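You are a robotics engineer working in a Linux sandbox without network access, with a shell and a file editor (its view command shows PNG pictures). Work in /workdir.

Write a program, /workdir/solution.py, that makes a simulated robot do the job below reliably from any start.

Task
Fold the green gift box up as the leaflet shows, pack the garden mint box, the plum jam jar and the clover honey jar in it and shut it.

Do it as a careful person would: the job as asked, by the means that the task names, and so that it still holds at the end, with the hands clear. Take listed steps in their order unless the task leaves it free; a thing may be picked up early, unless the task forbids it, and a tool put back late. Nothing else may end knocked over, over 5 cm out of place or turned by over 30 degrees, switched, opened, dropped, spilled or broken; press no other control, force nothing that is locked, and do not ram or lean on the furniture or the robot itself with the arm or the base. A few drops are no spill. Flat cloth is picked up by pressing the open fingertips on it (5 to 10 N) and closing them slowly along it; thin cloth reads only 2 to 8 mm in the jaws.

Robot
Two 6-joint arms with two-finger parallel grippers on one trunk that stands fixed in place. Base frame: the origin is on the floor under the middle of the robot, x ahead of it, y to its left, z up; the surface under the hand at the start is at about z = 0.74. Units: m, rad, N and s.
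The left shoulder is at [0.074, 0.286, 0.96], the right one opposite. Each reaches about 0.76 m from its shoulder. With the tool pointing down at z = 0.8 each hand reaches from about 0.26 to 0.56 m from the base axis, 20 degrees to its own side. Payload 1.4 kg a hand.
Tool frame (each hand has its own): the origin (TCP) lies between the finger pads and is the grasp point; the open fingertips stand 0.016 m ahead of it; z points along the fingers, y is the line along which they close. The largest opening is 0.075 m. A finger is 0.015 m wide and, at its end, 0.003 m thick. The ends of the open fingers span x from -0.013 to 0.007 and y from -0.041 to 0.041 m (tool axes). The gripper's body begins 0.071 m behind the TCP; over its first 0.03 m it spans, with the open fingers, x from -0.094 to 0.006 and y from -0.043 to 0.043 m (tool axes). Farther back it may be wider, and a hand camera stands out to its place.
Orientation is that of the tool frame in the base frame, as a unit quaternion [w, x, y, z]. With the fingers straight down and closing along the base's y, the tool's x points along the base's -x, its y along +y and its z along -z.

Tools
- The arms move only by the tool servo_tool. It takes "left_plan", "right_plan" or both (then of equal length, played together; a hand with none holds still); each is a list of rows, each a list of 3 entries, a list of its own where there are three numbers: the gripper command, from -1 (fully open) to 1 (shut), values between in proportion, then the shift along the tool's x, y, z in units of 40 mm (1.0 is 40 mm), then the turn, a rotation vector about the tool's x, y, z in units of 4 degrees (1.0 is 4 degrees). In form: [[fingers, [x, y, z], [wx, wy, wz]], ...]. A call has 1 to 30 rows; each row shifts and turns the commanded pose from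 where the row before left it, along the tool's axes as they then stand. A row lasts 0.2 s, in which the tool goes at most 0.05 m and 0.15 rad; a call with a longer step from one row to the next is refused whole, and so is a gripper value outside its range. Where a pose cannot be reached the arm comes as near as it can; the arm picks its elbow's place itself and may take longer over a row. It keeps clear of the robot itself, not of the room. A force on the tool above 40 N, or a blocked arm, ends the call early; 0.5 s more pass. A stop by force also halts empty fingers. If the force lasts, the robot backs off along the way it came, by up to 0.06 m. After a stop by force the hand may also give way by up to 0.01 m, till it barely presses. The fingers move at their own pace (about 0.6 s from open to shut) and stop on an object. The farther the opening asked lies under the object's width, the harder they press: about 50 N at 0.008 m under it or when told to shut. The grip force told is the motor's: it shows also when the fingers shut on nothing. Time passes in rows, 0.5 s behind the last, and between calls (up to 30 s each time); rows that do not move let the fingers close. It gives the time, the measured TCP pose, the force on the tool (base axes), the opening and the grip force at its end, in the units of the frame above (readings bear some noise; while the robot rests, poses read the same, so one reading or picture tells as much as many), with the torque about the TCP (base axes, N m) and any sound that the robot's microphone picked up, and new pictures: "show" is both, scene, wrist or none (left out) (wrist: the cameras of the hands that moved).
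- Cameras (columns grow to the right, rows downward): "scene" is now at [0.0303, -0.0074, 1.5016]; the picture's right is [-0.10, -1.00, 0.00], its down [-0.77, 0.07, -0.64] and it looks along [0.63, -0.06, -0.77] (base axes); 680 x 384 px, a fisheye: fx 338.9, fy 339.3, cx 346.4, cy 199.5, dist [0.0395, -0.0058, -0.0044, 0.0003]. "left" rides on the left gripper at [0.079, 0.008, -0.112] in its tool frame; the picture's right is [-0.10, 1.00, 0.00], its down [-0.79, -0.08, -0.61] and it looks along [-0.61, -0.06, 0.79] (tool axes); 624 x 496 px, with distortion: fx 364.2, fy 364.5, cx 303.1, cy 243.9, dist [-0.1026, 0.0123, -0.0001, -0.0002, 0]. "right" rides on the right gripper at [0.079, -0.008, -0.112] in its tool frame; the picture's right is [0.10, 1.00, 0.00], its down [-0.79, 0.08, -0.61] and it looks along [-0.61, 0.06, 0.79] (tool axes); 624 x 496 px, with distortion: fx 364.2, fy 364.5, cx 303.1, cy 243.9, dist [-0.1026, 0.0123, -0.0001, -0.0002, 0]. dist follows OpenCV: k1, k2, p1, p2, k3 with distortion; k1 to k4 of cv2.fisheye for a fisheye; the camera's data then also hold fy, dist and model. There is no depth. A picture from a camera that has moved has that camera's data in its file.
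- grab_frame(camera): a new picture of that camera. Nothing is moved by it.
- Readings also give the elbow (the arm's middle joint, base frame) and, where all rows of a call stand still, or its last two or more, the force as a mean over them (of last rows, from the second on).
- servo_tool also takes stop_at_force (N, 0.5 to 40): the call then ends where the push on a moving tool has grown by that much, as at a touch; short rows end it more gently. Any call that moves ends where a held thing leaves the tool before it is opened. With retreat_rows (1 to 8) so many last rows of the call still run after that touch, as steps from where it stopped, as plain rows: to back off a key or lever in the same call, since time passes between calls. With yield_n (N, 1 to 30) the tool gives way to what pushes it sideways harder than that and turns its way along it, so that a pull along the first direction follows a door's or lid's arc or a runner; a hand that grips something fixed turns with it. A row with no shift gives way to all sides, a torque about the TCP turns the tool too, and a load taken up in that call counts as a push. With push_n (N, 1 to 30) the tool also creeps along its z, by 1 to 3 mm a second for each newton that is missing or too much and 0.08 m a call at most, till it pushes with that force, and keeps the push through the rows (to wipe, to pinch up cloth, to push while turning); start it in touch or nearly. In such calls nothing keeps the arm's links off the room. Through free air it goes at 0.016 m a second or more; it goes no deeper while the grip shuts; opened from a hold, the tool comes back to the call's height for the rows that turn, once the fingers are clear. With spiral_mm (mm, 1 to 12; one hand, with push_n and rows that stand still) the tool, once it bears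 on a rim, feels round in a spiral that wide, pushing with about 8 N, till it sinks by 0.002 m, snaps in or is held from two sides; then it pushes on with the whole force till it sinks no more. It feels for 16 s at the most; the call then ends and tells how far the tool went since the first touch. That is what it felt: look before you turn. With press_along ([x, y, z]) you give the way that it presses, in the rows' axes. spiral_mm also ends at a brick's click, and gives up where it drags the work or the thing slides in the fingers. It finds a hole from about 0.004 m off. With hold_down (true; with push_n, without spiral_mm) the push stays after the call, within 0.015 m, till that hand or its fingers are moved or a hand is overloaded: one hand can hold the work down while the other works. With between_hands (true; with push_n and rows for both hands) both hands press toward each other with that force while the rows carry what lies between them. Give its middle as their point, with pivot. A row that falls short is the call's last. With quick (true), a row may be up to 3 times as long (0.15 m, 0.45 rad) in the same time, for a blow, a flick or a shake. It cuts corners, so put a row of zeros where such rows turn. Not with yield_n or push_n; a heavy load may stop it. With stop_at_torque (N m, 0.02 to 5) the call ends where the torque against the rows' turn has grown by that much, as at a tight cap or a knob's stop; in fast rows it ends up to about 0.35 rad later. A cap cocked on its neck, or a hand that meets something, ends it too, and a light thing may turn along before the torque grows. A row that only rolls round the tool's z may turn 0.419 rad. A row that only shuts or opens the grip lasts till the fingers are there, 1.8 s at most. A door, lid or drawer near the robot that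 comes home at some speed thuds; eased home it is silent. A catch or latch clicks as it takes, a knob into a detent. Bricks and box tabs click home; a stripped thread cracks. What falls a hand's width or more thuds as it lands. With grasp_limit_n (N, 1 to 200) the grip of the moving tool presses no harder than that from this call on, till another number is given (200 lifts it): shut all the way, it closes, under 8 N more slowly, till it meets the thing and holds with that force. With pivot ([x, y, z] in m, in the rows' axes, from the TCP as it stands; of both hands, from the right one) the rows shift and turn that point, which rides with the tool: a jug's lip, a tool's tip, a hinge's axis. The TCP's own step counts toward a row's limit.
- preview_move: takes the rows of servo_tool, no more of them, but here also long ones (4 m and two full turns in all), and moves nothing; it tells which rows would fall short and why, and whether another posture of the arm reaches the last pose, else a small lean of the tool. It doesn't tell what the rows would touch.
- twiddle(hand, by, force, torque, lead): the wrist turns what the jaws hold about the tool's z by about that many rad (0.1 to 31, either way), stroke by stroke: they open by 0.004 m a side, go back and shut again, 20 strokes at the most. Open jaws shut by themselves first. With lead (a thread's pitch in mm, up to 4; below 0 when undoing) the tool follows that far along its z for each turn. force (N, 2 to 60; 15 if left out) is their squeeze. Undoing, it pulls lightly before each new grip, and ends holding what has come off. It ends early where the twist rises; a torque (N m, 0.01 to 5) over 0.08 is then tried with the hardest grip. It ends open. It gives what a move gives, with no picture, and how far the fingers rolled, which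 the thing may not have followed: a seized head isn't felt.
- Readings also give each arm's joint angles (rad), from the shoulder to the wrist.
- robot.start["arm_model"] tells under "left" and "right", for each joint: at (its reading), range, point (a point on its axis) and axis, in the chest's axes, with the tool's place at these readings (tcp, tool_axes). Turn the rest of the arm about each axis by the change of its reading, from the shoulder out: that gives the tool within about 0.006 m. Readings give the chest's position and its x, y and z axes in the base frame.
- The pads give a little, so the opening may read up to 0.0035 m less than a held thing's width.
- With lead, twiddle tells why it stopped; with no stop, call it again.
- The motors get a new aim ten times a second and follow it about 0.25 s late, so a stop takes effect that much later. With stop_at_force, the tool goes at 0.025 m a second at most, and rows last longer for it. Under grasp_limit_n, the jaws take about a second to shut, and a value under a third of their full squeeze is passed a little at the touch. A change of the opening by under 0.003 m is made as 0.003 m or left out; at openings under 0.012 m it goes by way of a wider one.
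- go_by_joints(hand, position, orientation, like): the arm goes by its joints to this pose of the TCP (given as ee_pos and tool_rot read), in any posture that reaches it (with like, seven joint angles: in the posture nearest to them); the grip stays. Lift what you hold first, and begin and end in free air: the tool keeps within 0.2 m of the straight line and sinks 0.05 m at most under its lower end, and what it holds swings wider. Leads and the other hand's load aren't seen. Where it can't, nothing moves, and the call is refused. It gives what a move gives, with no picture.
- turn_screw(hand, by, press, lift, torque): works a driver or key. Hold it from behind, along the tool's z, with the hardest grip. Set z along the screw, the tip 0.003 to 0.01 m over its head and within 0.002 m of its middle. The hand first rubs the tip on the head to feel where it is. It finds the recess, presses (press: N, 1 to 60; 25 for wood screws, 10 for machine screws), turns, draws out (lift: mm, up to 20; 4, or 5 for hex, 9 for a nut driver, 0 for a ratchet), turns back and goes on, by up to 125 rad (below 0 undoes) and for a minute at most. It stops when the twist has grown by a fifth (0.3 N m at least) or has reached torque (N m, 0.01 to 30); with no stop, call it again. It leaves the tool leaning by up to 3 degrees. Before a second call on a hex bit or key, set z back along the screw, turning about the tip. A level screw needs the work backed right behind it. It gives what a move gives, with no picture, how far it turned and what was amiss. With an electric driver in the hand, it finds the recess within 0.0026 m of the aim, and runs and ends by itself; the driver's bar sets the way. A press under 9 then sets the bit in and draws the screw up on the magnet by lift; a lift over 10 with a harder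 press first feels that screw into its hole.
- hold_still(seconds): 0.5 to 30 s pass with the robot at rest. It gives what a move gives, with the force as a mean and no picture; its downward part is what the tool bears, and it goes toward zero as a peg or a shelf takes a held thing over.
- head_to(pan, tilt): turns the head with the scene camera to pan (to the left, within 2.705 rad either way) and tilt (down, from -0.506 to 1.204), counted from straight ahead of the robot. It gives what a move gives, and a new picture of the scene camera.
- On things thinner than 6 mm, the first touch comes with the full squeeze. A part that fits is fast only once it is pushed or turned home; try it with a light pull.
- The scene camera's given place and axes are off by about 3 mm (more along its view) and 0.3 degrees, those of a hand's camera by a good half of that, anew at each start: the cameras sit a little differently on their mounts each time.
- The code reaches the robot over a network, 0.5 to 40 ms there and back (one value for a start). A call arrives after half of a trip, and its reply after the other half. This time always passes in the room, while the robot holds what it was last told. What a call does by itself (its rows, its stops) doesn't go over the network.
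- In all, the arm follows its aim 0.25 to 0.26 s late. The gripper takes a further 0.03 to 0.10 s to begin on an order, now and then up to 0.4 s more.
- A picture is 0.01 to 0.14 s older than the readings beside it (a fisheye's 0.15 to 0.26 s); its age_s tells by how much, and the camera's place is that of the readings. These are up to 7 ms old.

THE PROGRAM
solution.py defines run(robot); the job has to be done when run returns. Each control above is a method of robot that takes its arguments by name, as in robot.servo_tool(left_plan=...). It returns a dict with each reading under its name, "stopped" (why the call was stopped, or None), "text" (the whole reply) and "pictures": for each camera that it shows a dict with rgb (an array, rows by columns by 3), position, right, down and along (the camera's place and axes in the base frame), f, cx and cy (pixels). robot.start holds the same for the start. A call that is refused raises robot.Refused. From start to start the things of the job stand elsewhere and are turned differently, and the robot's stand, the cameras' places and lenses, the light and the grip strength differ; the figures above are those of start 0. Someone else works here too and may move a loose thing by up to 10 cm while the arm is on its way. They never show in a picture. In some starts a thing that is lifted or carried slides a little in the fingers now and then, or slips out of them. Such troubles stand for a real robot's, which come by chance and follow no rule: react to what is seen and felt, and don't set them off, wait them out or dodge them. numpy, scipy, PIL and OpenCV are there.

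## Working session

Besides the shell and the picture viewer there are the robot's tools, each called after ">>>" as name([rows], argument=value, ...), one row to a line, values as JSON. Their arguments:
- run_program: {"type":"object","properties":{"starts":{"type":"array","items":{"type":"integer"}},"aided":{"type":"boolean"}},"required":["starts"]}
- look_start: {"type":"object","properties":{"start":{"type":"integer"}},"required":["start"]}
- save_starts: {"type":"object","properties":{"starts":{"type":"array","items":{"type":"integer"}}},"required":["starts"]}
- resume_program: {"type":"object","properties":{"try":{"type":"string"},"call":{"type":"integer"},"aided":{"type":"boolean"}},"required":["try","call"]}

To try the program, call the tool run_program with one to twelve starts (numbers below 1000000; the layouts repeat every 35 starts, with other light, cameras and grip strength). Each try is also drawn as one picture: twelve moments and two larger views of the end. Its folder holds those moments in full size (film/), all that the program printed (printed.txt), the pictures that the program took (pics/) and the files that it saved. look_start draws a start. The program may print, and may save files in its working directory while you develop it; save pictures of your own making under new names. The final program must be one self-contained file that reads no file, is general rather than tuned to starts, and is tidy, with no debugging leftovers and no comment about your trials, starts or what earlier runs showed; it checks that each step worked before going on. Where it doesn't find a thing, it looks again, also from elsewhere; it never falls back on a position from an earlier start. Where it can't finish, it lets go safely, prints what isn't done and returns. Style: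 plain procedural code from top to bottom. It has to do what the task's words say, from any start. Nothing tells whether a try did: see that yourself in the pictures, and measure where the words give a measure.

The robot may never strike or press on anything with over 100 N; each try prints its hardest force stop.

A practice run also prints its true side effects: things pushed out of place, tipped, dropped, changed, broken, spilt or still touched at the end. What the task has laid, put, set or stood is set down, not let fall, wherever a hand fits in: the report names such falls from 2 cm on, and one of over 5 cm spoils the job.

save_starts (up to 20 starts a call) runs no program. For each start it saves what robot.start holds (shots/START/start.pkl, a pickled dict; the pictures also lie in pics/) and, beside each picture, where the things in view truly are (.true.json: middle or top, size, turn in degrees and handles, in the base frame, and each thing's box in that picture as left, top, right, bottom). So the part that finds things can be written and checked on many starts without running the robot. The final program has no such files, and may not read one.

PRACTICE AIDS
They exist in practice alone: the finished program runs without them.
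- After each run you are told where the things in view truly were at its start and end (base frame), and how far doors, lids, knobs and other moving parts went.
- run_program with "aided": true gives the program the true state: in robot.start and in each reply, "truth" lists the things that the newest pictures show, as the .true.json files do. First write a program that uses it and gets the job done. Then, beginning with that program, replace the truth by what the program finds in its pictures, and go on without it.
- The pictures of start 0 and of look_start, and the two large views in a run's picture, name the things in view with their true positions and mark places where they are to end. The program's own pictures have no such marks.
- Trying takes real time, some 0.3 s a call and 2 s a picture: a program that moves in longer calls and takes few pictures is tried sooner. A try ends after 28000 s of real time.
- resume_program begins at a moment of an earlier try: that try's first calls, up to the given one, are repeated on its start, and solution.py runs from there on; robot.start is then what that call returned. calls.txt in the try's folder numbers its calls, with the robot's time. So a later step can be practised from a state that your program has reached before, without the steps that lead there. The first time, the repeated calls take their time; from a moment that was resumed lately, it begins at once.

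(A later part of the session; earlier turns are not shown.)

```bash
cd /workdir/dev && cat vis.py see.py table.py
```

```text
# ---------------------------------------------------------------- the box (mm: x right, y toward the lid)
CARD = 3.0
def mirrored(half):
    return half + [(-x, y) for x, y in half[::-1]]
# name: parent, a point of the crease, azimuth in which the panel lies from it, outline in the flat blank
PANELS = {'base': (None, (0, 0), 0, mirrored([(98.3, -59), (98.3, 59)])),
          'front': ('base', (0, -59), -90, mirrored([(10, -121.6), (94.9, -121.6), (94.9, -59)])),
          'back': ('base', (0, 59), 90, mirrored([(94.9, 59), (94.9, 122)])),
          'lid': ('back', (0, 122), 90, mirrored([(87.1, 122), (87.1, 236.4)])),
          'tuck': ('lid', (0, 236.4), 90, mirrored([(82.5, 236.4), (81.6, 277), (75.3, 287), (64, 292.7)]))}
for side, s in SIDE.items():
    EAR = [(94.9, 63), (146, 64), (149.4, 68), (149.4, 103.7), (125, 117.3), (94.9, 120.7)]
    for name, parent, crease, outline in (
            ('front ear', 'front', 94.9, [(x, -y) for x, y in EAR]),
            ('back ear', 'back', 94.9, EAR),
            ('outer', 'base', 98.3, [(98.3, -60.5), (161.3, -60.5), (161.3, 60.5), (98.3, 60.5)]),
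            ('top', side + ' outer', 161.3, [(161.3, -56.4), (168.2, -56.4), (168.2, 56.4), (161.3, 56.4)]),
            ('inner', side + ' top', 168.2, [(168.2, -56.4), (228.5, -53), (228.5, 53), (168.2, 56.4)]),
            ('wing', 'lid', 87.1, [(87.1, 123.4), (105.7, 131), (118.3, 141.5), (131.7, 158.5), (140.5, 174), (140.4, 210.5), (87.1, 230)])):
        PANELS[side + ' ' + name] = (parent, (-s * crease, 0), 90 + 90 * s, [(-s * x, y) for x, y in outline])

def folded(angles):
    """for each panel the turn and shift that take it from the flat blank to its place"""
    placed = {'base': (np.eye(3), np.zeros(3))}
    for name, (parent, crease, out, _) in PANELS.items():
        if parent:
            R, t = placed[parent]
            F, c = turn([sin(out), -cos(out), 0], angles.get(name, 0)), vec(*crease, CARD / 2)
            placed[name] = R @ F, t + R @ (c - F @ c)
    return placed

# ---------------------------------------------------------------- seeing the box
NAMES = list(PANELS)
def blank_map():
    """the number of the panel at each millimetre of the flat blank, -1 beside it"""
    image = np.full((600, 600), -1, np.int16)
    for i, name in enumerate(NAMES):
        cv2.fillPoly(image, [np.int32((np.array(PANELS[name][3]) + [300, 200]) * 16)], i, shift=4)
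    return image
BLANK = blank_map()
def panel_at(xy):
    i = np.clip(np.rint(xy + [300, 200]), 0, 599).astype(int)
    return BLANK[i[..., 1], i[..., 0]]
def blank_edges():
    """points along the panels' edges: the panel, the place, the outward normal, and whether the edge is cut"""
    rows = []
    for i, name in enumerate(NAMES):
        outline = np.array(PANELS[name][3], float)
        for a, b in zip(outline, np.roll(outline, -1, 0)):
            length = np.linalg.norm(b - a)
            out = vec(b[1] - a[1], a[0] - b[0]) / length
            out *= np.sign(out @ (a - outline.mean(0)))
            for s in np.arange(3 + (length - 6) % 6 / 2, length - 2.9, 6):
                p = a + (b - a) * s / length
                tab = abs(p[0]) > 225 and 17 < abs(p[1]) < 45
                if not tab and np.hypot(p[0], p[1] + 121.6) > 13:
                    rows.append([i, *p, CARD / 2, *out, 0, panel_at(p + 1.2 * out) < 0])
    rows = np.array(rows)
    return rows[:, 0].astype(int), rows[:, 1:4], rows[:, 4:7], rows[:, 7] > 0
EDGE_PANEL, EDGE_POINT, EDGE_OUT, EDGE_CUT = blank_edges()
def carried_by(name):
    return {name} | (carried_by(PANELS[name][0]) if PANELS[name][0] else set())
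CARRIES = np.array([[crease in carried_by(name) for crease in NAMES[1:]] for name in NAMES])

# what is estimated: the box's x, y and turn, its crease angles, then for each camera the errors of its mount and of the arm under it
BOX = 2 + len(NAMES)
SLOT = {'scene': slice(BOX, BOX + 6), 'left': slice(BOX + 6, BOX + 36), 'right': slice(BOX + 36, BOX + 66)}
ARM_DOUBT = np.r_[[0.002] * 3, [0.003] * 3, [0.007] * 3, [0.01] * 3, [0.035] * 6, 0.001, 0.002, 0.002, 0.006, 0.01, 0.005, 0.001, 0.001, 0.001, 0.002, 0.003, 0.005]
DOUBT = np.diag(np.r_[[0.02] * 3, [0.002] * (BOX - 3), [0.003] * 3, [0.005] * 3, ARM_DOUBT, ARM_DOUBT] ** 2)
KNOWN = np.zeros(len(DOUBT))
def angle(name):
    return np.degrees(KNOWN[2 + NAMES.index(name)])
def panels_in_room():
    origin, Q = box_frame()
    placed = folded({name: angle(name) for name in NAMES[1:]})
    return np.array([Q @ placed[name][0] for name in NAMES]), np.array([origin + Q @ placed[name][1] / 1000 for name in NAMES])
def wooden(red, green, blue):
    brown = (red - blue > 0.28) & (green - red < -0.07)
    return brown & (green > np.percentile(np.r_[green[brown], 5], 75) - 0.7)
def snap(camera):
    return as_view(camera, S['robot'].grab_frame(camera=camera)['pictures'][camera])
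def as_view(camera, picture):
    """a picture with its greenness and the look of wood at each pixel"""
    view = dict(picture, camera=camera, slip=np.zeros(6), axes=np.c_[picture['right'], picture['down'], picture['along']])
    red, green, blue = np.log(cv2.GaussianBlur(picture['rgb'].astype(np.float32), (0, 0), 0.7) + 8).transpose(2, 0, 1)
    view['green'], view['wood'] = green - red, np.float32(wooden(red, green, blue))
    if camera in SIDE:
        offset, turned = S[camera]['eye']
        R = view['axes'] @ turned.T
        view['q'] = ik(camera, picture['position'] - R @ offset, R)[0]
    return view
def camera_pose(view):
    """the camera's true place and axes, and how they shift and turn with each of its errors"""
    h, errors = view['camera'], KNOWN[SLOT[view['camera']]]
    if h in SIDE:
        p, R = true_pose(h, view['q'])
        C, A = p + R @ S[h]['eye'][0], R @ S[h]['eye'][1]
    else:
        C, A = vec(*view['position']), view['axes']
    C, A = C + A @ errors[:3] + view['slip'][:3], from_vector(view['slip'][3:]) @ A @ from_vector(errors[3:6])
    moves = [np.c_[A.T, np.zeros((3, 3))], np.c_[np.zeros((3, 3)), A.T]]
    if h in SIDE:
        points, axes, _ = frames(h, view['q'] + joint_error(h, view['q']))
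        joints, g = np.c_[np.cross(axes, C - points), axes], gravity(h, view['q'])[:, None]
        moves += [np.eye(3, 6), np.c_[np.cross(np.eye(3), C - shoulder(h)), np.eye(3)], joints, joints * g, joints * np.tanh(g / 0.1)]
    return C, A, np.vstack(moves)
def project(view, q):
    """the pixels of points that are given in the camera's axes"""
    k, r = view['dist'], np.hypot(q[..., 0], q[..., 1]) + 1e-9
    t = np.arctan2(r, q[..., 2])
    if view['model'] == 'fisheye':
        scale = t * np.polyval([*k[3::-1], 1], t * t) / r
    else:
        t = np.tan(np.minimum(t, 1.05))
        scale = t * np.polyval([k[4], k[1], k[0], 1], t * t) / r
    return np.stack([view['f'] * q[..., 0] * scale + view['cx'], view['fy'] * q[..., 1] * scale + view['cy']], -1)
def pick(image, pixels):
    pixels = np.float32(pixels)
    return cv2.remap(image, pixels[..., 0], pixels[..., 1], cv2.INTER_LINEAR)
def first_hit(C, P, turns, shifts, spared):
    """how far from the camera the rays toward these points meet the card, as a share of the points' distance"""
    start, way = np.einsum('kj,kji->ki', C - shifts, turns) * 1000, (P - C) @ turns * 1000
    share = (CARD / 2 - start[:, None, 2]) / (way[..., 2] + 1e-9)
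    number = np.arange(len(NAMES))[:, None]
    hit = (panel_at(start[:, None, :2] + share[..., None] * way[..., :2]) == number) & (share > 0) & (number != spared)
    return np.where(hit, share, np.inf).min(0)
def match_edges(view, reach, turns, shifts, chosen):
    """seeks the card's edges within so many pixels of where they should be; gives points, panels, gradients, offsets and how many are belied"""
    C, A, _ = camera_pose(view)
    panel, R = EDGE_PANEL[chosen], turns[EDGE_PANEL[chosen]]
    P = np.einsum('nij,nj->ni', R, EDGE_POINT[chosen] / 1000) + shifts[panel]
    out = np.einsum('nij,nj->ni', R, EDGE_OUT[chosen])
    distance = np.linalg.norm(P - C, axis=1)
    ray, face = (P - C) / distance[:, None], R[:, :, 2]
    face = -face * np.sign((face * ray).sum(1))[:, None]
    side = np.cross(np.cross(face, out), ray)
    side *= (np.sign((side * out).sum(1)) / (np.linalg.norm(side, axis=1) + 1e-9))[:, None]
    band = -(face * side).sum(1) * CARD / 1000
    rim = P + np.where(EDGE_CUT[chosen, None], face, side) * CARD / 2000
    pixel = project(view, (rim - C) @ A)
    normal = project(view, (rim + side * 0.001 - C) @ A) - pixel
    gain = np.linalg.norm(normal, axis=1) * 1000 + 1e-6
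    band = np.where(EDGE_CUT[chosen], np.maximum(band, 0), 0) * gain
    seen = ((pixel > 4) & (pixel < np.array(view['green'].shape[::-1]) - 5)).all(1) & (distance > 0.06) & (gain > 200)
    seen &= first_hit(C, P, turns, shifts, panel) > 1 - 0.004 / distance
    backed = np.isfinite(first_hit(C, rim + side * ((band + 3) / gain)[:, None], turns, shifts, -1))
    seen &= np.isfinite(first_hit(C, rim - side * (2.5 / gain)[:, None], turns, shifts, -1)) & (~backed | (band > 0.9))
    if not seen.any():
        return np.zeros((0, 3)), panel[:0], np.zeros((0, 3)), np.zeros(0), 0
    P, panel, pixel, normal, side, gain, band, backed = (a[seen] for a in (P, panel, pixel, normal, side, gain, band, backed))
    stride = np.where(backed, np.maximum(0.5, band / 6), 0.5)[:, None]
    n = int(2 * reach) + 1
    offsets = np.arange(-n - 12, n + 13) * stride
    line = pixel[:, None] + (offsets + (backed * band / 2)[:, None])[..., None] * (normal * 1000 / gain[:, None])[:, None]
    green, wood = pick(view['green'], line), pick(view['wood'], line)
    def at(profile, k):
        return profile[:, 12 + k:profile.shape[1] - 12 + k]
    def strength(k):
        return np.where(backed[:, None], np.minimum(at(green, k - 7), at(green, k + 7)) - at(green, k), at(green, k - 2) - at(green, k + 2))
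    before, here, after = strength(-1), strength(0), strength(1)
    beyond = np.where(backed[:, None], at(green, 7) > 0.15, np.maximum(at(wood, 6), at(wood, 12) * (band > 2)[:, None]) > 0.5)
    found = (here > 0.1) & (here >= before) & (here > after) & (at(green, -6) > 0.15) & beyond & (np.abs(at(offsets, 0)) <= reach)
    exact = at(offsets, 0) + stride * (before - after) / (2 * np.minimum(before + after - 2 * here, -1e-6))
    best = np.where(found, np.abs(exact) - 2 * here, np.inf).argmin(1)
    offset, ok = exact[np.arange(len(P)), best], found.any(1)
    belied = ~ok & ((wood[:, n + 6] > 0.5) | (green[:, n + 9:n + 19].min(1) > 0.2))
    return P[ok], panel[ok], (side * gain[:, None])[ok], offset[ok], belied.sum()
def fit(views, reaches, prior, free=len(KNOWN)):
    """moves the estimate till the card's edges lie on those in the pictures; gives its new doubt and the number of edges that agree"""
    weight = np.linalg.inv(DOUBT[:free, :free])
    for reach in reaches:
        turns, shifts = panels_in_room()
        parents = [NAMES.index(PANELS[name][0]) for name in NAMES[1:]]
        hinges = np.array([turns[k] @ vec(*PANELS[name][1], CARD / 2) / 1000 + shifts[k] for k, name in zip(parents, NAMES[1:])])
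        axes = np.array([turns[k] @ vec(sin(PANELS[name][2]), -cos(PANELS[name][2]), 0) for k, name in zip(parents, NAMES[1:])])
        H, b, own, agree = weight.copy(), weight @ (prior - KNOWN)[:free], [], 0
        for view in views:
            P, panel, g, offset, view['belied'] = match_edges(view, reach, turns, shifts, EDGE_PANEL >= 0)
            C, _, moves = camera_pose(view)
            J, K = np.zeros((len(P), len(KNOWN))), -np.c_[g, np.cross(P - C, g)]
            J[:, :2], J[:, 2] = g[:, :2], np.cross(P - shifts[0], g)[:, 2]
            J[:, 3:BOX] = (np.cross(axes, P[:, None] - hinges) * g[:, None]).sum(2) * CARRIES[panel]
            J[:, SLOT[view['camera']]] = K @ moves.T
            w = 0.5 / (1 + (offset / max(0.8, reach / 3)) ** 2) / max(1, reach / 4)
            J, loose = J[:, :free], np.diag(1 / np.repeat((0.0007, 0.0025) if view['camera'] in SIDE else (0.0003, 0.0005), 3) ** 2)
            U, V, c = np.linalg.inv(K.T * w @ K + loose), K.T * w @ J, K.T * w @ offset - loose @ view['slip']
            H += J.T * w @ J - V.T @ U @ V
            b += J.T * w @ offset - V.T @ U @ c
            own.append((U, V, c))
            view['agree'] = (np.abs(offset) < 1.2).sum()
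            agree += view['agree']
        step = np.linalg.solve(H, b)
        KNOWN[:free] += step
        for view, (U, V, c) in zip(views, own):
            view['slip'] += U @ (c - V @ step)
    return np.linalg.inv(H), agree
def search_box(views, span, step, turn_span, turn_step):
    """tries the box all around the present estimate and keeps the pose that covers most green and least wood"""
    flat = np.mgrid[-230:231:23, -115:300:23].reshape(2, -1).T
    panel = panel_at(flat)
    flat, panel = np.c_[flat, np.full(len(flat), CARD)][panel >= 0], panel[panel >= 0]
    turns, shifts = panels_in_room()
    P = np.einsum('nij,nj->ni', turns[panel], flat / 1000) + shifts[panel] - shifts[0]
    grid = np.mgrid[-span:span + 1e-6:step, -span:span + 1e-6:step, 0:1].reshape(3, -1).T
    yaws = np.radians(np.arange(-turn_span, turn_span + 0.1, turn_step))
    score = np.zeros((len(yaws), len(grid))) - 20 * np.linalg.norm(grid, axis=1) - np.abs(yaws)[:, None]
    for view in views:
        C, A, _ = camera_pose(view)
        evidence = np.float32(view['green'] > 0.15) - view['wood']
        for i, yaw in enumerate(yaws):
            score[i] += pick(evidence, project(view, (grid[:, None] + P @ rz(yaw).T + shifts[0] - C) @ A)).sum(1)
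    i, k = np.unravel_index(score.argmax(), score.shape)
    KNOWN[:3] += [*grid[k, :2], yaws[i]]
    return score.max() / len(P)
def search_crease(views, name, low, high, alone=False):
    """tries a crease at all angles of this range and keeps the one whose edges agree best, be it those of its panel alone"""
    i, likely = NAMES.index(name), angle(name)
    chosen, scores = EDGE_PANEL == i if alone else CARRIES[EDGE_PANEL, i - 1], {}
    for degrees in np.arange(low, high + 1, 3):
        KNOWN[2 + i] = np.radians(degrees)
        turns, shifts = panels_in_room()
        scores[degrees] = -(0.06 if alone else 0.03) * abs(degrees - likely)
        for view in views:
            offset, belied = match_edges(view, 4, turns, shifts, chosen)[3:]
            scores[degrees] += np.exp(-(offset / 2.5) ** 2).sum() - 0.5 * belied
    KNOWN[2 + i] = np.radians(max(scores, key=scores.get))
def loosen(creases):
    """from now on the box and these creases may lie otherwise than believed; gives the belief"""
    DOUBT[:BOX] = DOUBT[:, :BOX] = 0
    DOUBT[:BOX, :BOX] = np.diag(np.r_[0.01, 0.01, 0.1, np.radians([creases.get(name, 0.1) for name in NAMES[1:]])] ** 2)
    return KNOWN.copy()
def look(*hands, expect={}, anew=False):
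    """finds the box and measures the creases in expect near the angles given there; anew, or if that fails, all creases afresh"""
    views = [snap(camera) for camera in ('scene', *hands)]
    narrow = {name: (min(angle(name), likely) - 12, max(angle(name), likely) + 24) for name, likely in expect.items()}
    wide = {name: (-45 if 'ear' in name else -12, 120) for name in NAMES[1:] if name not in S['locked'] and 'top' not in name}
    believe(expect)
    belief = KNOWN.copy()
    for area in ((0.02, 0.005, 9, 3), (0.13, 0.013, 48, 6)):
        for ranges in (narrow, wide)[anew:]:
            KNOWN[:] = belief
            loosen({name: 20 if name in ranges else 2 for name in S['bent'] | set(ranges)})
            search_box(views, *area)
            prior = np.r_[KNOWN[:3], belief[3:]]
            for alone in (True, True) if ranges is wide else (False,):
                fit(views, (12, 8, 5, 3), prior, BOX)
                for name in ranges:
                    search_crease(views, name, *ranges[name], alone)
                    prior[2 + NAMES.index(name)] = KNOWN[2 + NAMES.index(name)]
            agree = fit(views, (4, 3, 2, 2), prior, BOX)[1]
            if agree > 40 + 2 * sum(view['belied'] for view in views):
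                S['bent'] |= {name for name in ranges if name in expect or abs(angle(name)) > 6}
                return views
    KNOWN[:] = belief
    raise RuntimeError('the box is not seen as expected')
def believe(angles):
    for name, degrees in angles.items():
        KNOWN[2 + NAMES.index(name)] = np.radians(degrees)

# ---------------------------------------------------------------- finding the blank and calibrating on it
def park(h):
    travel(h, (vec(0.34, 0.47 * SIDE[h], 0.96), hand(180 + 25 * SIDE[h], 180 + 30 * SIDE[h], 15), 75, NONE))
def find_blank():
    for pan in (0.1, 0.6, -0.5):
        read(S['robot'].head_to(pan=pan, tilt=1.0))
        wait(0.5)
        views = [snap('scene')]
        KNOWN[:3] = 0.47 * np.cos(pan + 0.35), 0.47 * np.sin(pan + 0.35), -np.pi / 2
        search_box(views, 0.216, 0.018, 170, 10)
        if search_box(views, 0.015, 0.005, 9, 3) > 0.75:
            DOUBT[:] = fit(views, (8, 4, 3, 2), loosen({}))[0]
            return
    raise RuntimeError('the flat box is not to be seen')
def in_free_air(h, q):
    p, R = fk(h, q)
    hull = p + R @ TIP + HULL @ R.T
    return (hull > [0.21, -0.62, TABLE + 0.1]).all() and (hull < [0.6, 0.62, 1.3]).all() and (hull[:, 1] * SIDE[h] > -0.32).all() and p[0] > 0.27
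def go_to_viewpoint(h, dice):
    """takes the hand to one more posture from which its camera sees the blank"""
    for _ in range(9000):
        R = hand(*dice.uniform([0, 0, 0], [360, 360, 55]))
        camera = world(dice.uniform([-110, -40, 0], [110, 150, 0])) - R @ S[h]['eye'][1][:, 2] * dice.uniform(0.25, 0.42)
        p = camera - R @ S[h]['eye'][0]
        q, margin = reading_for(h, p, R)
        if margin > 0.15 and all(in_free_air(h, between) for between in np.linspace(q, S[h]['q'], 10)[:-1]):
            travel(h, (p + R @ TIP, R, 75, NONE))
            return
    raise RuntimeError('the %s camera finds no view of the blank' % h)
def calibrate(h, count):
    """learns from pictures of the flat blank how the arm and its camera truly stand"""
    dice = np.random.default_rng(count)
    for _ in range(3):
        look()
        views = [snap('scene')]
        for _ in range(count):
            go_to_viewpoint(h, dice)
            views.append(snap(h))
        while not all(in_free_air(h, q) for q in np.linspace(S[h]['q'], S[h]['parked'], 10)[1:-1]):
            go_to_viewpoint(h, dice)
        park(h)
        before = KNOWN[:3].copy()
        look()
        if np.abs((KNOWN[:3] - before) / [0.002, 0.002, 0.01]).max() < 1:
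            break
    prior, doubt = loosen({}), DOUBT.copy()
    for view in views:
        unsure = DOUBT[SLOT[view['camera']], SLOT[view['camera']]].trace() > 0.002
        DOUBT[:] = fit([view], (45, 30, 20, 12, 8, 5, 3, 2) if unsure else (16, 12, 8, 5, 3, 2), KNOWN.copy())[0]
    DOUBT[:] = doubt
    DOUBT[:], agree = fit(views, (4, 3, 2, 2), prior)
    if agree < 40 * count:
        raise RuntimeError('the %s camera does not make out the blank' % h)

# ---------------------------------------------------------------- the table and the tray
def from_above(view, centre, cells, cell):
    """the logarithms of red, green and blue on a level grid around a point (rows along x, columns along y), and where they are known"""
    C, A, _ = camera_pose(view)
    grid = np.mgrid[-cells:cells + 1, -cells:cells + 1, 0:1][..., 0].transpose(1, 2, 0) * cell
    rays = (centre + grid - C) @ A
    image = pick(view['rgb'], project(view, rays))
    return np.log(np.float32(image) + 8).transpose(2, 0, 1), image.any(2) & (rays[..., 2] > 0.55 * np.linalg.norm(rays, axis=2))
def best_match(maps, pattern, size, centre, cell, turns, margin=1):
    """slides and turns a pattern, a function of x and y in mm, over maps; gives its best place, turn and score"""
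    n, best = int(size / cell / 1000), (None, 0, -np.inf)
    x, y = np.mgrid[-n:n + 1, -n:n + 1] * cell * 1000
    for yaw in turns:
        kernels = pattern(x * cos(yaw) + y * sin(yaw), y * cos(yaw) - x * sin(yaw))
        scores = [cv2.filter2D(np.float32(image), -1, np.float32(kernel), borderType=cv2.BORDER_CONSTANT) for image, kernel in zip(maps, kernels)]
        score = np.maximum(scores, 0).prod(0)[margin:-margin, margin:-margin] ** (1 / len(maps))
        if score.max() > best[2]:
            best = centre + cell * vec(*(np.array(np.unravel_index(score.argmax(), score.shape)) - len(score) // 2), 0), yaw, score.max()
    return best
def share(mask):
    return mask / mask.sum()
def survey_table():
    """gives how near the table's front edge is, and how far the room behind the box's place reaches"""
    (red, green, blue), _ = from_above(snap('scene'), vec(0.5, 0.1, TABLE), 100, 0.004)
    wood = wooden(red, green, blue)
    free = wood & (green > np.median(green[wood]) - 0.35) | (green - red > -0.07) & (green - blue > 0.2)
    near = np.flatnonzero(free[:88, 25:175].mean(1) < 0.3).max(initial=0)
    far = 113 + np.flatnonzero(free[113:, 107:158].mean(1) < 0.8).min(initial=88)
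    return 0.1 + 0.004 * near, 0.1 + 0.004 * far
def tray_pattern(x, y):
    beyond = np.maximum(np.abs(x) - 65, np.abs(y) - 135)
    return [(share((beyond < 0) & (beyond > -22)) - share((beyond > 0) & (beyond < 22))) / 2]
def find_tray(view, near=vec(0.45, -0.2, 0), span=0.36):
    """gives the middle of the tray at the height of its rim and its turn, or None"""
    centre, turns = vec(*near[:2], TABLE + 0.011), range(0, 180, 5)
    for cell in (0.005, 0.002):
        (red, green, blue), known = from_above(view, centre, int(span / cell), cell)
        wood = wooden(red, green, blue)
        if not wood.any():
            return None
        grey = np.clip(4 - 6 * (red - blue) / np.percentile((red - blue)[wood], 60), -1, 1)
        grey = np.where(green - red > 0.15, -1, grey) * (known & (green > np.median(green[wood]) - 0.6))
        centre, yaw, score = best_match([grey], tray_pattern, 175, centre, cell, turns)
        span, turns = 0.19, np.arange(yaw - 4, yaw + 4.1)
    return (centre, yaw) if score > 0.5 else None
def slide_tray(tray, goal):
    """the right hand takes the tray by a long rim and slides its middle to that y"""
    h = 'right'
    def way(centre, yaw):
        choices = []
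        for lean in (0, 20, 40):
            for side, along in ((1, 90), (1, -90), (-1, 90), (-1, -90)):
                R = hand(yaw + along, yaw + along, lean)
                p = centre + side * vec(cos(yaw), sin(yaw), 0) * 0.067 + UP * (0.007 * sin(lean) - 0.006)
                end, off = p + [0, goal - centre[1], 0], UP * 0.07 - R[:, 2] * 0.05
                choices.append([(place, R, 34, NONE) for place in (p + off, p, end, end + off)])
        return easiest(h, choices)
    for _ in range(3):
        travel(h, way(*tray)[0])
        before, tray = tray[0], find_tray(snap(h), tray[0], 0.26) or tray
        if np.linalg.norm(tray[0] - before) < 0.015:
            break
    above, (p, R, _, _), (end, *_), away = way(*tray)
    travel(h, above)
    move(h, [(p + UP * 0.018, R, 34, NONE)])
    settle(h)
    move(h, [(p, R, 34, -3 * UP)], speed=30)
    press = -UP * bear(h, 6)
    move(h, [(p, R, 0, press)], rest=5, grasp_limit_n=35)
    if S[h]['width'] > 1.5:
        move(h, [(end, R, 0, press + [0, 3 * np.sign(end[1] - p[1]), 0])], speed=50)
        p = end
    move(h, [(p, R, 24, NONE)], rest=2, grasp_limit_n=200)
    move(h, [(p + away[0] - end, R, 24, NONE)])
    park(h)
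def blank_points(place, points):
    return points @ rz(place[2]).T / 1000 + [*place[:2], TABLE]
def tray_gap(tray, shift, points):
    """how near these points come to the tray when it is shifted that far to the left"""
    within = np.abs((points - tray[0] - [0, shift, 0]) @ turn(UP, tray[1]))[:, :2] - [0.065, 0.135]
    return np.linalg.norm(np.maximum(within, 0), axis=1).min()
def clear_the_way(places):
    """slides the tray to the right if the blank would come near it at any of these places"""
    swept = np.vstack([blank_points(place, EDGE_POINT[EDGE_CUT]) for place in places])
    for _ in range(3):
        tray = find_tray(snap('scene'))
        if tray is None or tray_gap(tray, 0, swept) > 0.045:
            return
        S.setdefault('tray', tray[0][1])
        slide_tray(tray, tray[0][1] - next(shift for shift in np.arange(0.02, 1, 0.005) if tray_gap(tray, -shift, swept) > 0.06))
def put_tray_back():
    """slides the tray back to where it stood, as far as the box leaves room"""
    box = world(np.mgrid[-100:101:20, -60:61:20, 0:1].reshape(3, -1).T)
    for _ in range(3):
        tray = find_tray(snap('scene'))
        check(tray, 'the tray is not to be seen')
        way = S['tray'] - tray[0][1]
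        shift = next((shift for shift in np.arange(0, way, 0.004) if tray_gap(tray, shift, box) < 0.02), way)
        if abs(shift) < 0.015:
            break
        slide_tray(tray, tray[0][1] + shift)
    check(abs(way) < 0.05, 'the tray is not back at its place')
def drag_blank(goal):
    """two fingertips press on the flat blank and take it to its place, stretch by stretch"""
    spots = np.c_[np.mgrid[-200:201:20, -100:260:20].reshape(2, -1).T, np.full(378, CARD)]
    flat = [i for i, name in enumerate(NAMES) if name not in S['bent']]
    spots = spots[np.isin([panel_at(spots[:, :2] + 18 * vec(cos(a), sin(a))) for a in range(0, 360, 45)], flat).all(0)]
    for tries in range(9):
        look()
        way = goal - KNOWN[:3]
        way[2] = (way[2] + np.pi) % (2 * np.pi) - np.pi
        if np.abs(way / [0.008, 0.015, 0.07]).max() < max(1, tries / 3):
            return
        places = np.linspace(KNOWN[:3], KNOWN[:3] + way / max(1, abs(way[2]) / 0.65), 6)
        paths, keys = np.array([blank_points(place, spots) for place in places]), {}
        for h in SIDE:
            distance = np.linalg.norm((paths - shoulder(h))[..., :2], axis=2)
            fault = np.max([max(0.3, S['edge'] + 0.03) - paths[..., 0], distance - 0.57, 0.27 - distance, 0 * distance], axis=(0, 1))
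            aside = np.minimum(SIDE[h] * (paths[..., 1] - places[:, 1:2]), 0.12).min(0)
            k = np.argmax(aside - 10 * fault - 0.2 * np.linalg.norm(spots, axis=1) / 1000)
            path, (x, y, _) = paths[:, k], shoulder(h) - paths[3, k]
            R = hand(*np.degrees([np.arctan2(y, x)] * 2), np.interp(distance[:, k].max(), [0.36, 0.57], [0, 40]))
            pull = 4 * (path[-1] - path[0]) / np.linalg.norm(path[-1] - path[0])
            keys[h] = [(p + UP * 0.007 * max(0, -R[2, 0]), R, 0, pull) for p in path]
            travel(h, (path[0] + UP * 0.08, R, 0, NONE))
        before = KNOWN[:2].copy()
        look(*SIDE)
        if np.linalg.norm(KNOWN[:2] - before) < 0.012:
            move_both(*[[(p + UP * 0.012, R, 0, NONE)] for p, R, _, _ in (keys[h][0] for h in SIDE)])
            move_both(*[[(*keys[h][0][:3], -press * UP) for press in (4, 10)] for h in SIDE], speed=30)
            for h in SIDE:
                if S[h]['force'][2] < 10:
                    bear(h, 10)
            move_both(*[[(p, R, 0, pull + S[h]['aim'][3]) for p, R, _, pull in keys[h]] for h in SIDE], speed=50)
            move_both(*[[(p + UP * lift, R, 0, NONE) for lift in (0, 0.09)] for p, R, _, _ in (keys[h][-1] for h in SIDE)])
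            KNOWN[:3] = places[-1]
        for h in SIDE:
            park(h)
    raise RuntimeError('the blank cannot be brought to a working place')
def workplace(offset):
    """the place for folding, turned by so many degrees from the left arm's line"""
    return vec(S['x'], 0.17, np.arctan2(-0.13, S['x'] - 0.06) + np.radians(offset))
def lay_out():
    for h in SIDE:
        park(h)
        S[h]['parked'] = S[h]['q']
    find_blank()
    for h in SIDE:
        calibrate(h, 7)
    S['edge'], far = survey_table()
    S['x'] = max(np.clip(far - 0.3, 0.355, 0.375), S['edge'] + 0.075)
    persist(clear_the_way, [*np.linspace(KNOWN[:3], workplace(-68), 6), workplace(-50)], hands=['right'])
    persist(drag_blank, workplace(-68))
    read(S['robot'].head_to(pan=0.1, tilt=1.0))
    for h in SIDE:
        calibrate(h, 10)
```

```bash
cd /workdir/dev && cat items.py lid.py main.py stages.py
```

```text
# ---------------------------------------------------------------- finding and packing the gifts
def lid_pattern(x, y):
    r = np.hypot(x, y)
    return [(share(r < 21) + share((r > 15) & (r < 21))) / 2 - share((r > 23) & (r < 31))]
def mint_pattern(x, y):
    leaf, top = np.hypot(x - 18, y + 2.5), (np.abs(x) < 35) & (np.abs(y) < 22.5)
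    white, around = top & (x < 0), (np.abs(x + 17.5) < 25) & (np.abs(y) < 30)
    return [share(leaf < 9) - share(top & (leaf > 14) & (leaf < 26)), share(white) - share(around & ~white)]
# height at which it is sought (mm), its looks from the logarithms of red, green and blue, pattern, turns, least score
LOOKS = {'garden mint box': (26, lambda r, g, b: [np.clip(g - r, -0.1, 0.15), (r + b) / 2], mint_pattern, range(0, 360, 8), 0.08),
         'plum jam jar': (34, lambda r, g, b: [np.clip(r + b - 2 * g, 0, 0.6)], lid_pattern, [0], 0.13),
         'clover honey jar': (34, lambda r, g, b: [r + g - b], lid_pattern, [0], 0.1)}
# place in the box, leans of the hand, fingertips above the foot and beyond the middle, nudge toward the back wall (mm), squeeze
GRASPS = {'garden mint box': ((37, 3), (36, 24), 13, 6, 0, 14),
          'plum jam jar': ((-17, 22), (50,), 24, 7, 18, 30),
          'clover honey jar': ((-44, -17), (32,), 22, 5, 0, 30)}
def find_item(name, view, near, span, packed=False):
    """gives the place of the item's foot and its turn, or None"""
    height, looks, pattern, turns, least = LOOKS[name]
    centre = vec(*near[:2], TABLE + 0.004 + height / 1000)
    for cell in (0.003, 0.001):
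        cells = int((span + 0.045) / cell)
        colours, known = from_above(view, centre, cells, cell)
        known &= colours.max(0) > np.percentile(colours[0], 75) - 0.7
        card = cv2.erode(np.uint8(colours[1] - colours[0] > 0.12), np.ones([int(0.024 / cell)] * 2))
        known &= cv2.dilate(card, np.ones([int(0.03 / cell)] * 2)) == 0
        if not packed:
            known &= (np.abs(local(centre + np.mgrid[-cells:cells + 1, -cells:cells + 1, 0:1][..., 0].transpose(1, 2, 0) * cell)[..., :2]) > [104, 66]).any(2)
        if not known.any():
            return None
        maps = [np.where(known, image, np.median(image[known])) for image in looks(*colours)]
        centre, yaw, score = best_match(maps, pattern, 54, centre, cell, turns, int(0.045 / cell))
        span, turns = 0.006, np.arange(yaw - 8, yaw + 9, 2) if len(turns) > 1 else turns
    S['score'] = score
    return (centre - UP * height / 1000, yaw) if score > least else None
def grasp_for(name, foot, yaw):
    """the fingertips' place and the hand's orientation, azimuth and lean for taking the item"""
    _, leans, up, beyond, _, _ = GRASPS[name]
    home = np.degrees(np.arctan2(*(shoulder('right') - foot)[1::-1]))
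    choices = []
    for lean in leans:
        for azimuth in (yaw, yaw + 180) if name == 'garden mint box' else home + np.array(sorted(range(-120, 121, 15), key=abs)):
            p, R = foot + vec(-cos(azimuth) * beyond, -sin(azimuth) * beyond, up) / 1000, hand(azimuth, azimuth, lean)
            hull = local(p + HULL @ R.T)
            if (np.abs(hull[:, :2]) > [125, 90]).any(1).all() and (np.abs(hull[:, :2] - [115, 55]) > 40).any(1).all():
                choices.append([(p, R, azimuth, lean), (p + UP * 0.06, R)])
    check(choices, 'the %s stands too near the box' % name)
    return easiest('right', choices)[0]
def look_closely(name, foot, yaw, span):
    """the right hand's camera looks for the item around that place"""
    azimuth = grasp_for(name, foot, yaw)[2]
    turns = [hand(azimuth, azimuth, lean) for lean in (10, 20, 30, 40, 50)]
    travel('right', easiest('right', [[(foot + UP * 0.034 - R[:, 2] * 0.09 + UP * 0.03 * abs(R[2, 0]), R, 75, NONE)] for R in turns])[0])
    return find_item(name, snap('right'), foot, span)
def seek(name):
    """finds the item outside the box from the head, also turned aside, and then from near by"""
    for pan in (-0.1, -0.7, 0.3):
        park('right')
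        read(S['robot'].head_to(pan=pan, tilt=1.0))
        wait(0.5)
        found = find_item(name, snap('scene'), vec(0.45, -0.18), 0.3)
        read(S['robot'].head_to(pan=0.1, tilt=1.0))
        for _ in range(3):
            before, found = found, found and look_closely(name, *found, 0.1)
            if found and np.linalg.norm(found[0] - before[0]) < 0.017:
                return (found[0] + before[0]) / 2, found[1]
    return None
def set_down(p, R, nudge=NONE):
    """lowers the held item till it stands; tells whether the fingertips came down to that place"""
    h = 'right'
    move(h, [(p + UP * 0.047, R, 0, NONE)], speed=90)
    settle(h)
    move(h, [(p + UP * 0.014, R, 0, NONE), (p + UP * 0.011 + nudge, R, 0, NONE), (p + nudge, R, 0, -3 * UP)], speed=40, rest=2)
    if S[h]['force'][2] < 3:
        bear(h, 6)
    return tip(h)[0][2] - p[2] < 0.017
def release_item():
    h = 'right'
    p, R = ease_off(h)
    move(h, [(p, R, S[h]['width'] + 9, NONE)], rest=2, grasp_limit_n=200)
    move(h, [(p + UP * height - R[:, 2] * [back, back, 0], R, None, NONE) for height, back in ((0.028, 0.008), (0.088, 0.025))])
def take_to_box(name, foot, yaw):
    """picks the item up and stands it in the box; after a mishap an item that is still held is put back"""
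    h, ((x, y), _, _, beyond, nudge, squeeze) = 'right', GRASPS[name]
    p, R, _, lean = grasp_for(name, foot, yaw)
    move(h, [(p + UP * 0.04, R, 70, NONE)])
    settle(h)
    move(h, [(p, R, 70, NONE)], speed=60)
    settle(h)
    check(np.linalg.norm(tip(h)[0] - p) < 0.012, 'something is in the way at the %s' % name)
    move(h, [(p, R, 0, NONE)], rest=5, grasp_limit_n=squeeze)
    check(35 < S[h]['width'] < 53, 'the %s is not in the hand' % name)
    p, y = tip(h)[0], min(y + beyond, 50 - 92 * cos(lean) + 66 * sin(lean))
    def over(x, y, height):
        return pose((x, y, (p[2] - foot[2]) * 1000 + 2 + height), hand(-90, -90, lean), 0)
    try:
        for keys in ([(p + UP * 0.055, R, 0, NONE)], [over(155, -15, 85), over(x, y - 4, 85)]):
            move(h, keys, speed=110)
            check(S[h]['width'] > 30, 'the %s has slipped out' % name)
        stands = any(set_down(*over(x, y + shift, 0)[:2], world((0, nudge, 0)) - world(NONE)) for shift in (0, -10, 10))
        check(stands, 'the %s finds no room in the box' % name)
    except RuntimeError:
        if S[h]['width'] > 30:
            here, turned = ease_off(h)
            move(h, [(vec(*here[:2], p[2] + 0.09), turned, 0, NONE), (p + UP * 0.09, R, 0, NONE)])
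            set_down(p, R)
            release_item()
        raise
    release_item()
    move(h, [over(170, -20, 90)[:2] + (None, NONE)])
def pack(name):
    look()
    found = seek(name)
    if found:
        look()
        take_to_box(name, *found)
    park('right')
    found = find_item(name, look()[0], world(NONE), 0.075, packed=True)
    check(found and (np.abs(local(found[0])[:2]) < [80, 50]).all(), 'the %s is not in the box' % name)
def pack_all():
    park('left')
    for name in GRASPS:
        persist(pack, name, hands=['right'])
    stand_by('left')

# ---------------------------------------------------------------- wings, tuck flap and lid
def on_wing(h, degrees, gap=0, push=1, d=42):
    """shut fingertips behind the lower outer corner of the upright lid's wing"""
    along, normal = vec(cos(degrees), -sin(degrees), 0), vec(sin(degrees), cos(degrees), 0)
    toward = np.interp(degrees, (0, 40, 140), (-12, -22, -90))
    R = hand(toward, toward, np.interp(degrees, (0, 140), (42, 56)))
    return sided(h, vec(87.1, 60, 123) + along * d + normal * (5 + gap), R, 0, -normal * 3 * push)
def fold_wing(h):
    """shut fingertips sweep the wing in, while the other hand holds the opposite wall"""
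    name, most = h + ' wing', 168
    stand_by(other(h), 40)
    grip_side(other(h), *((-12, 30) if h == 'left' else (-16, 46)))
    carry(other(h), vec(0.415, 0.17, -np.pi / 2))
    for _ in range(3):
        first = angle(name)
        travel(h, on_wing(h, min(first, 60), 22, 0, 100))
        look(h)
        move(h, [on_wing(h, min(first, 60), 22, 0, 80), on_wing(h, min(first, 60), 22, 0)])
        settle(h, 2.5)
        move(h, [on_wing(h, a) for a in np.linspace(first, most, 12)], speed=70)
        settle(h, 2.5, 2)
        wait(6)
        move(h, [on_wing(h, a, push=0) for a in (140, 115, 95)] + [on_wing(h, 80, 20, 0, 60), on_wing(h, 45, 20, 0, 100)])
        look(h, expect={name: 95})
        if angle(name) > 89:
            break
        most = 173
    check(angle(name) > 85, 'the %s does not stay in' % name)
    stand_by(h)
    release_side(other(h))
    stand_by(other(h))
def fold_wings():
    for h in SIDE:
        persist(fold_wing, h)
def lid_point(x, lid, s, off=0):
    return vec(x, 60 - s * sin(lid) + off * cos(lid), 64.5 + s * cos(lid) + off * sin(lid))
def tuck_point(x, lid, tuck, d, off=0):
    a = lid + tuck
    return lid_point(x, lid, 114.4) + vec(0, off * cos(a) - d * sin(a), d * cos(a) + off * sin(a))
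def on_tuck(lid, tuck, width, force=NONE, out=0, off=0):
    """the right hand with the tuck flap between its jaws"""
    return pose(tuck_point(45 + out * sin(65), lid, tuck, 24 + out * cos(65), off), turn([1, 0, 0], lid + tuck) @ hand(0, 0, 65), width, force)
def fold_tuck():
    h, lid, tuck = 'right', angle('lid'), angle('tuck')
    travel(h, pose((190, 40, 250), hand(0, 0, 50), 50))
    travel(h, on_tuck(lid, tuck, 50, out=90))
    look(h)
    move(h, [on_tuck(lid, tuck, 50)])
    settle(h)
    move(h, [on_tuck(lid, tuck, 0)], rest=5, grasp_limit_n=40)
    check(1 < S[h]['width'] < 8, 'the tuck flap is not in the hand')
    move(h, [on_tuck(lid, tuck, 0, (0, 0, -7))] + [on_tuck(-2, max(a, tuck), 0, (0, 2, -7)) for a in (15, 40, 65, 90)], speed=90)
    wait(2)
    move(h, [on_tuck(a, 84 - 1.1 * a, 0, (0, -f, -g)) for a, f, g in ((8, 3, 7), (18, 3, 6), (28, 1, 5), (36, 0, 4))], speed=70)
    settle(h, 3)
    move(h, [on_tuck(22, 52, 0)], rest=0)
    move(h, [on_tuck(22, 52, 30, off=8)], rest=2, grasp_limit_n=200)
    move(h, [on_tuck(22, 52, 30, out=80, off=8)])
    look(h, expect={'lid': 14, 'tuck': 49})
    check(angle('tuck') > 30, 'the tuck flap does not stay bent')
def astride(lid, tuck, roll, width, push=0, draw=0, gap=0):
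    """the right hand astride the lid's front crease, its front finger on the tuck flap"""
    a = lid + tuck
    force = vec(0, -cos(a), -sin(a)) * push + vec(0, -sin(a), cos(a)) * draw
    return finger('right', tuck_point(3, lid, tuck, 32, 3 + gap), turn([1, 0, 0], roll) @ hand(0, 0, 50), width, [0, -1, 0], force)
def on_top(lid, roll, width, press=0, gap=0):
    """the same hand with its rear finger on the lid"""
    return finger('right', lid_point(3, lid, 75, 3 + gap), turn([1, 0, 0], roll) @ hand(0, 0, 50), width, [0, 1, 0], -vec(0, cos(lid), sin(lid)) * press)
def backstop(gap, push=0, out=0):
    """the left hand's shut fingers behind the back wall"""
    return pose((-10 - out, 66 + gap, 36), turn([1, 0, 0], -15) @ hand(180, 180, 25), 0, (0, -push, 0))
def guide_tuck_in():
    """the right hand tips the lid and guides its tuck flap in behind the front wall, while the left one keeps the box from sliding"""
    h, lid, tuck = 'right', angle('lid'), angle('tuck')
    travel(h, pose(tuck_point(130, lid, tuck, 32, 50), hand(0, 0, 55), 44))
    look(h)
    move(h, [astride(lid, tuck, 0, 44, gap=22), astride(lid, tuck, 0, 44, gap=8)])
    settle(h)
    move(h, [astride(lid, tuck, 0, 44), astride(max(lid, 27), max(tuck, 54), 4, 44, 1), astride(max(lid, 38), max(tuck, 62), 8, 44, 2)], speed=50)
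    settle(h, 2.5, 2)
    travel('left', pose((-190, 50, 90), hand(180, 180, 30), 0))
    look('left', expect={'lid': 33, 'tuck': 70})
    move('left', [backstop(14, out=150), backstop(14, out=40), backstop(8)])
    settle('left')
    move('left', [backstop(0)], speed=40)
    for lid, tuck, roll, width, push, draw, back in ((45, 75, 15, 46, 3.5, 0, 2), (50, 95, 25, 44, 6, 1, 4), (54, 112, 30, 42, 6.5, 3, 5),
                                                     (61, 117, 30, 40, 6, 5, 5.5), (71, 111, 28, 46, 4.5, 6, 4.5)):
        move_both([backstop(0, back)], [astride(lid, tuck, roll, width, push, draw)], speed=50)
        settle(h, 2.5, 2)
        truth() #DEV
    move_both([backstop(0, 1)], [on_top(76, 14, 54, 7)], speed=40, grasp_limit_n=200)
    move_both([backstop(0)], [on_top(83, 4, 72, 8)], speed=40)
    truth() #DEV
    move('left', [backstop(12), backstop(14, out=150), pose((-190, 50, 110), hand(180, 180, 30), 0)])
def shut_lid():
    h = 'right'
    if angle('lid') < 75:
        guide_tuck_in()
    else:
        travel(h, on_top(angle('lid'), 0, 75, 0, 90))
        look(h)
        move(h, [on_top(angle('lid'), 0, 75, 0, 8)])
    move(h, [on_top(91, 0, 75, 12)], speed=30)
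    bear(h, 15)
    wait(8)
    move(h, [on_top(90, 0, 75, 0, 5), on_top(90, 0, 75, 0, 90)])
    stand_by(h, 40)
    look(*SIDE, expect={'lid': 90, 'tuck': 88})
    check(angle('lid') > 86 and angle('tuck') > 78, 'the lid is not shut')
def close_lid():
    persist(fold_tuck, hands=['right'])
    persist(shut_lid)
def tidy_up():
    for h in SIDE:
        park(h)
    if 'tray' in S:
        persist(put_tray_back, hands=['right'])

# ---------------------------------------------------------------- the job
STEPS = (('laying the blank out', lay_out), ('bending the flaps', bend_flaps), ('folding the back ears', fold_back_ears),
         ('raising the front wall', fold_front), ('folding the front ears', fold_front_ears),
         ('raising the back wall and locking the right wall', fold_right_side), ('locking the left wall', fold_left_side),
         ('packing the gifts', pack_all), ('folding the wings', fold_wings), ('shutting the lid', close_lid), ('tidying up', tidy_up))
def run(robot):
    begin(robot)
    for done, (_, step) in enumerate(STEPS):
        try:
            step()
        except (RuntimeError, robot.Refused) as trouble:
            print('Stopped, as %s. Not done: %s.' % (trouble, ', '.join(words for words, _ in STEPS[done:])))
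            for h in SIDE:
                try:
                    withdraw(h)
                except (RuntimeError, robot.Refused) as trouble:
                    print('The %s hand could not back off fully, as %s.' % (h, trouble))
            return
    print('The box is folded, packed and shut.')
STAGES=[('lay',lay_out),('flaps',bend_flaps),('ears',fold_back_ears),('front',fold_front),('fears',fold_front_ears),('right',fold_right_side),('left',fold_left_side),('pack',pack_all),('wings',fold_wings),('lid',close_lid),('tidy',tidy_up)]
```

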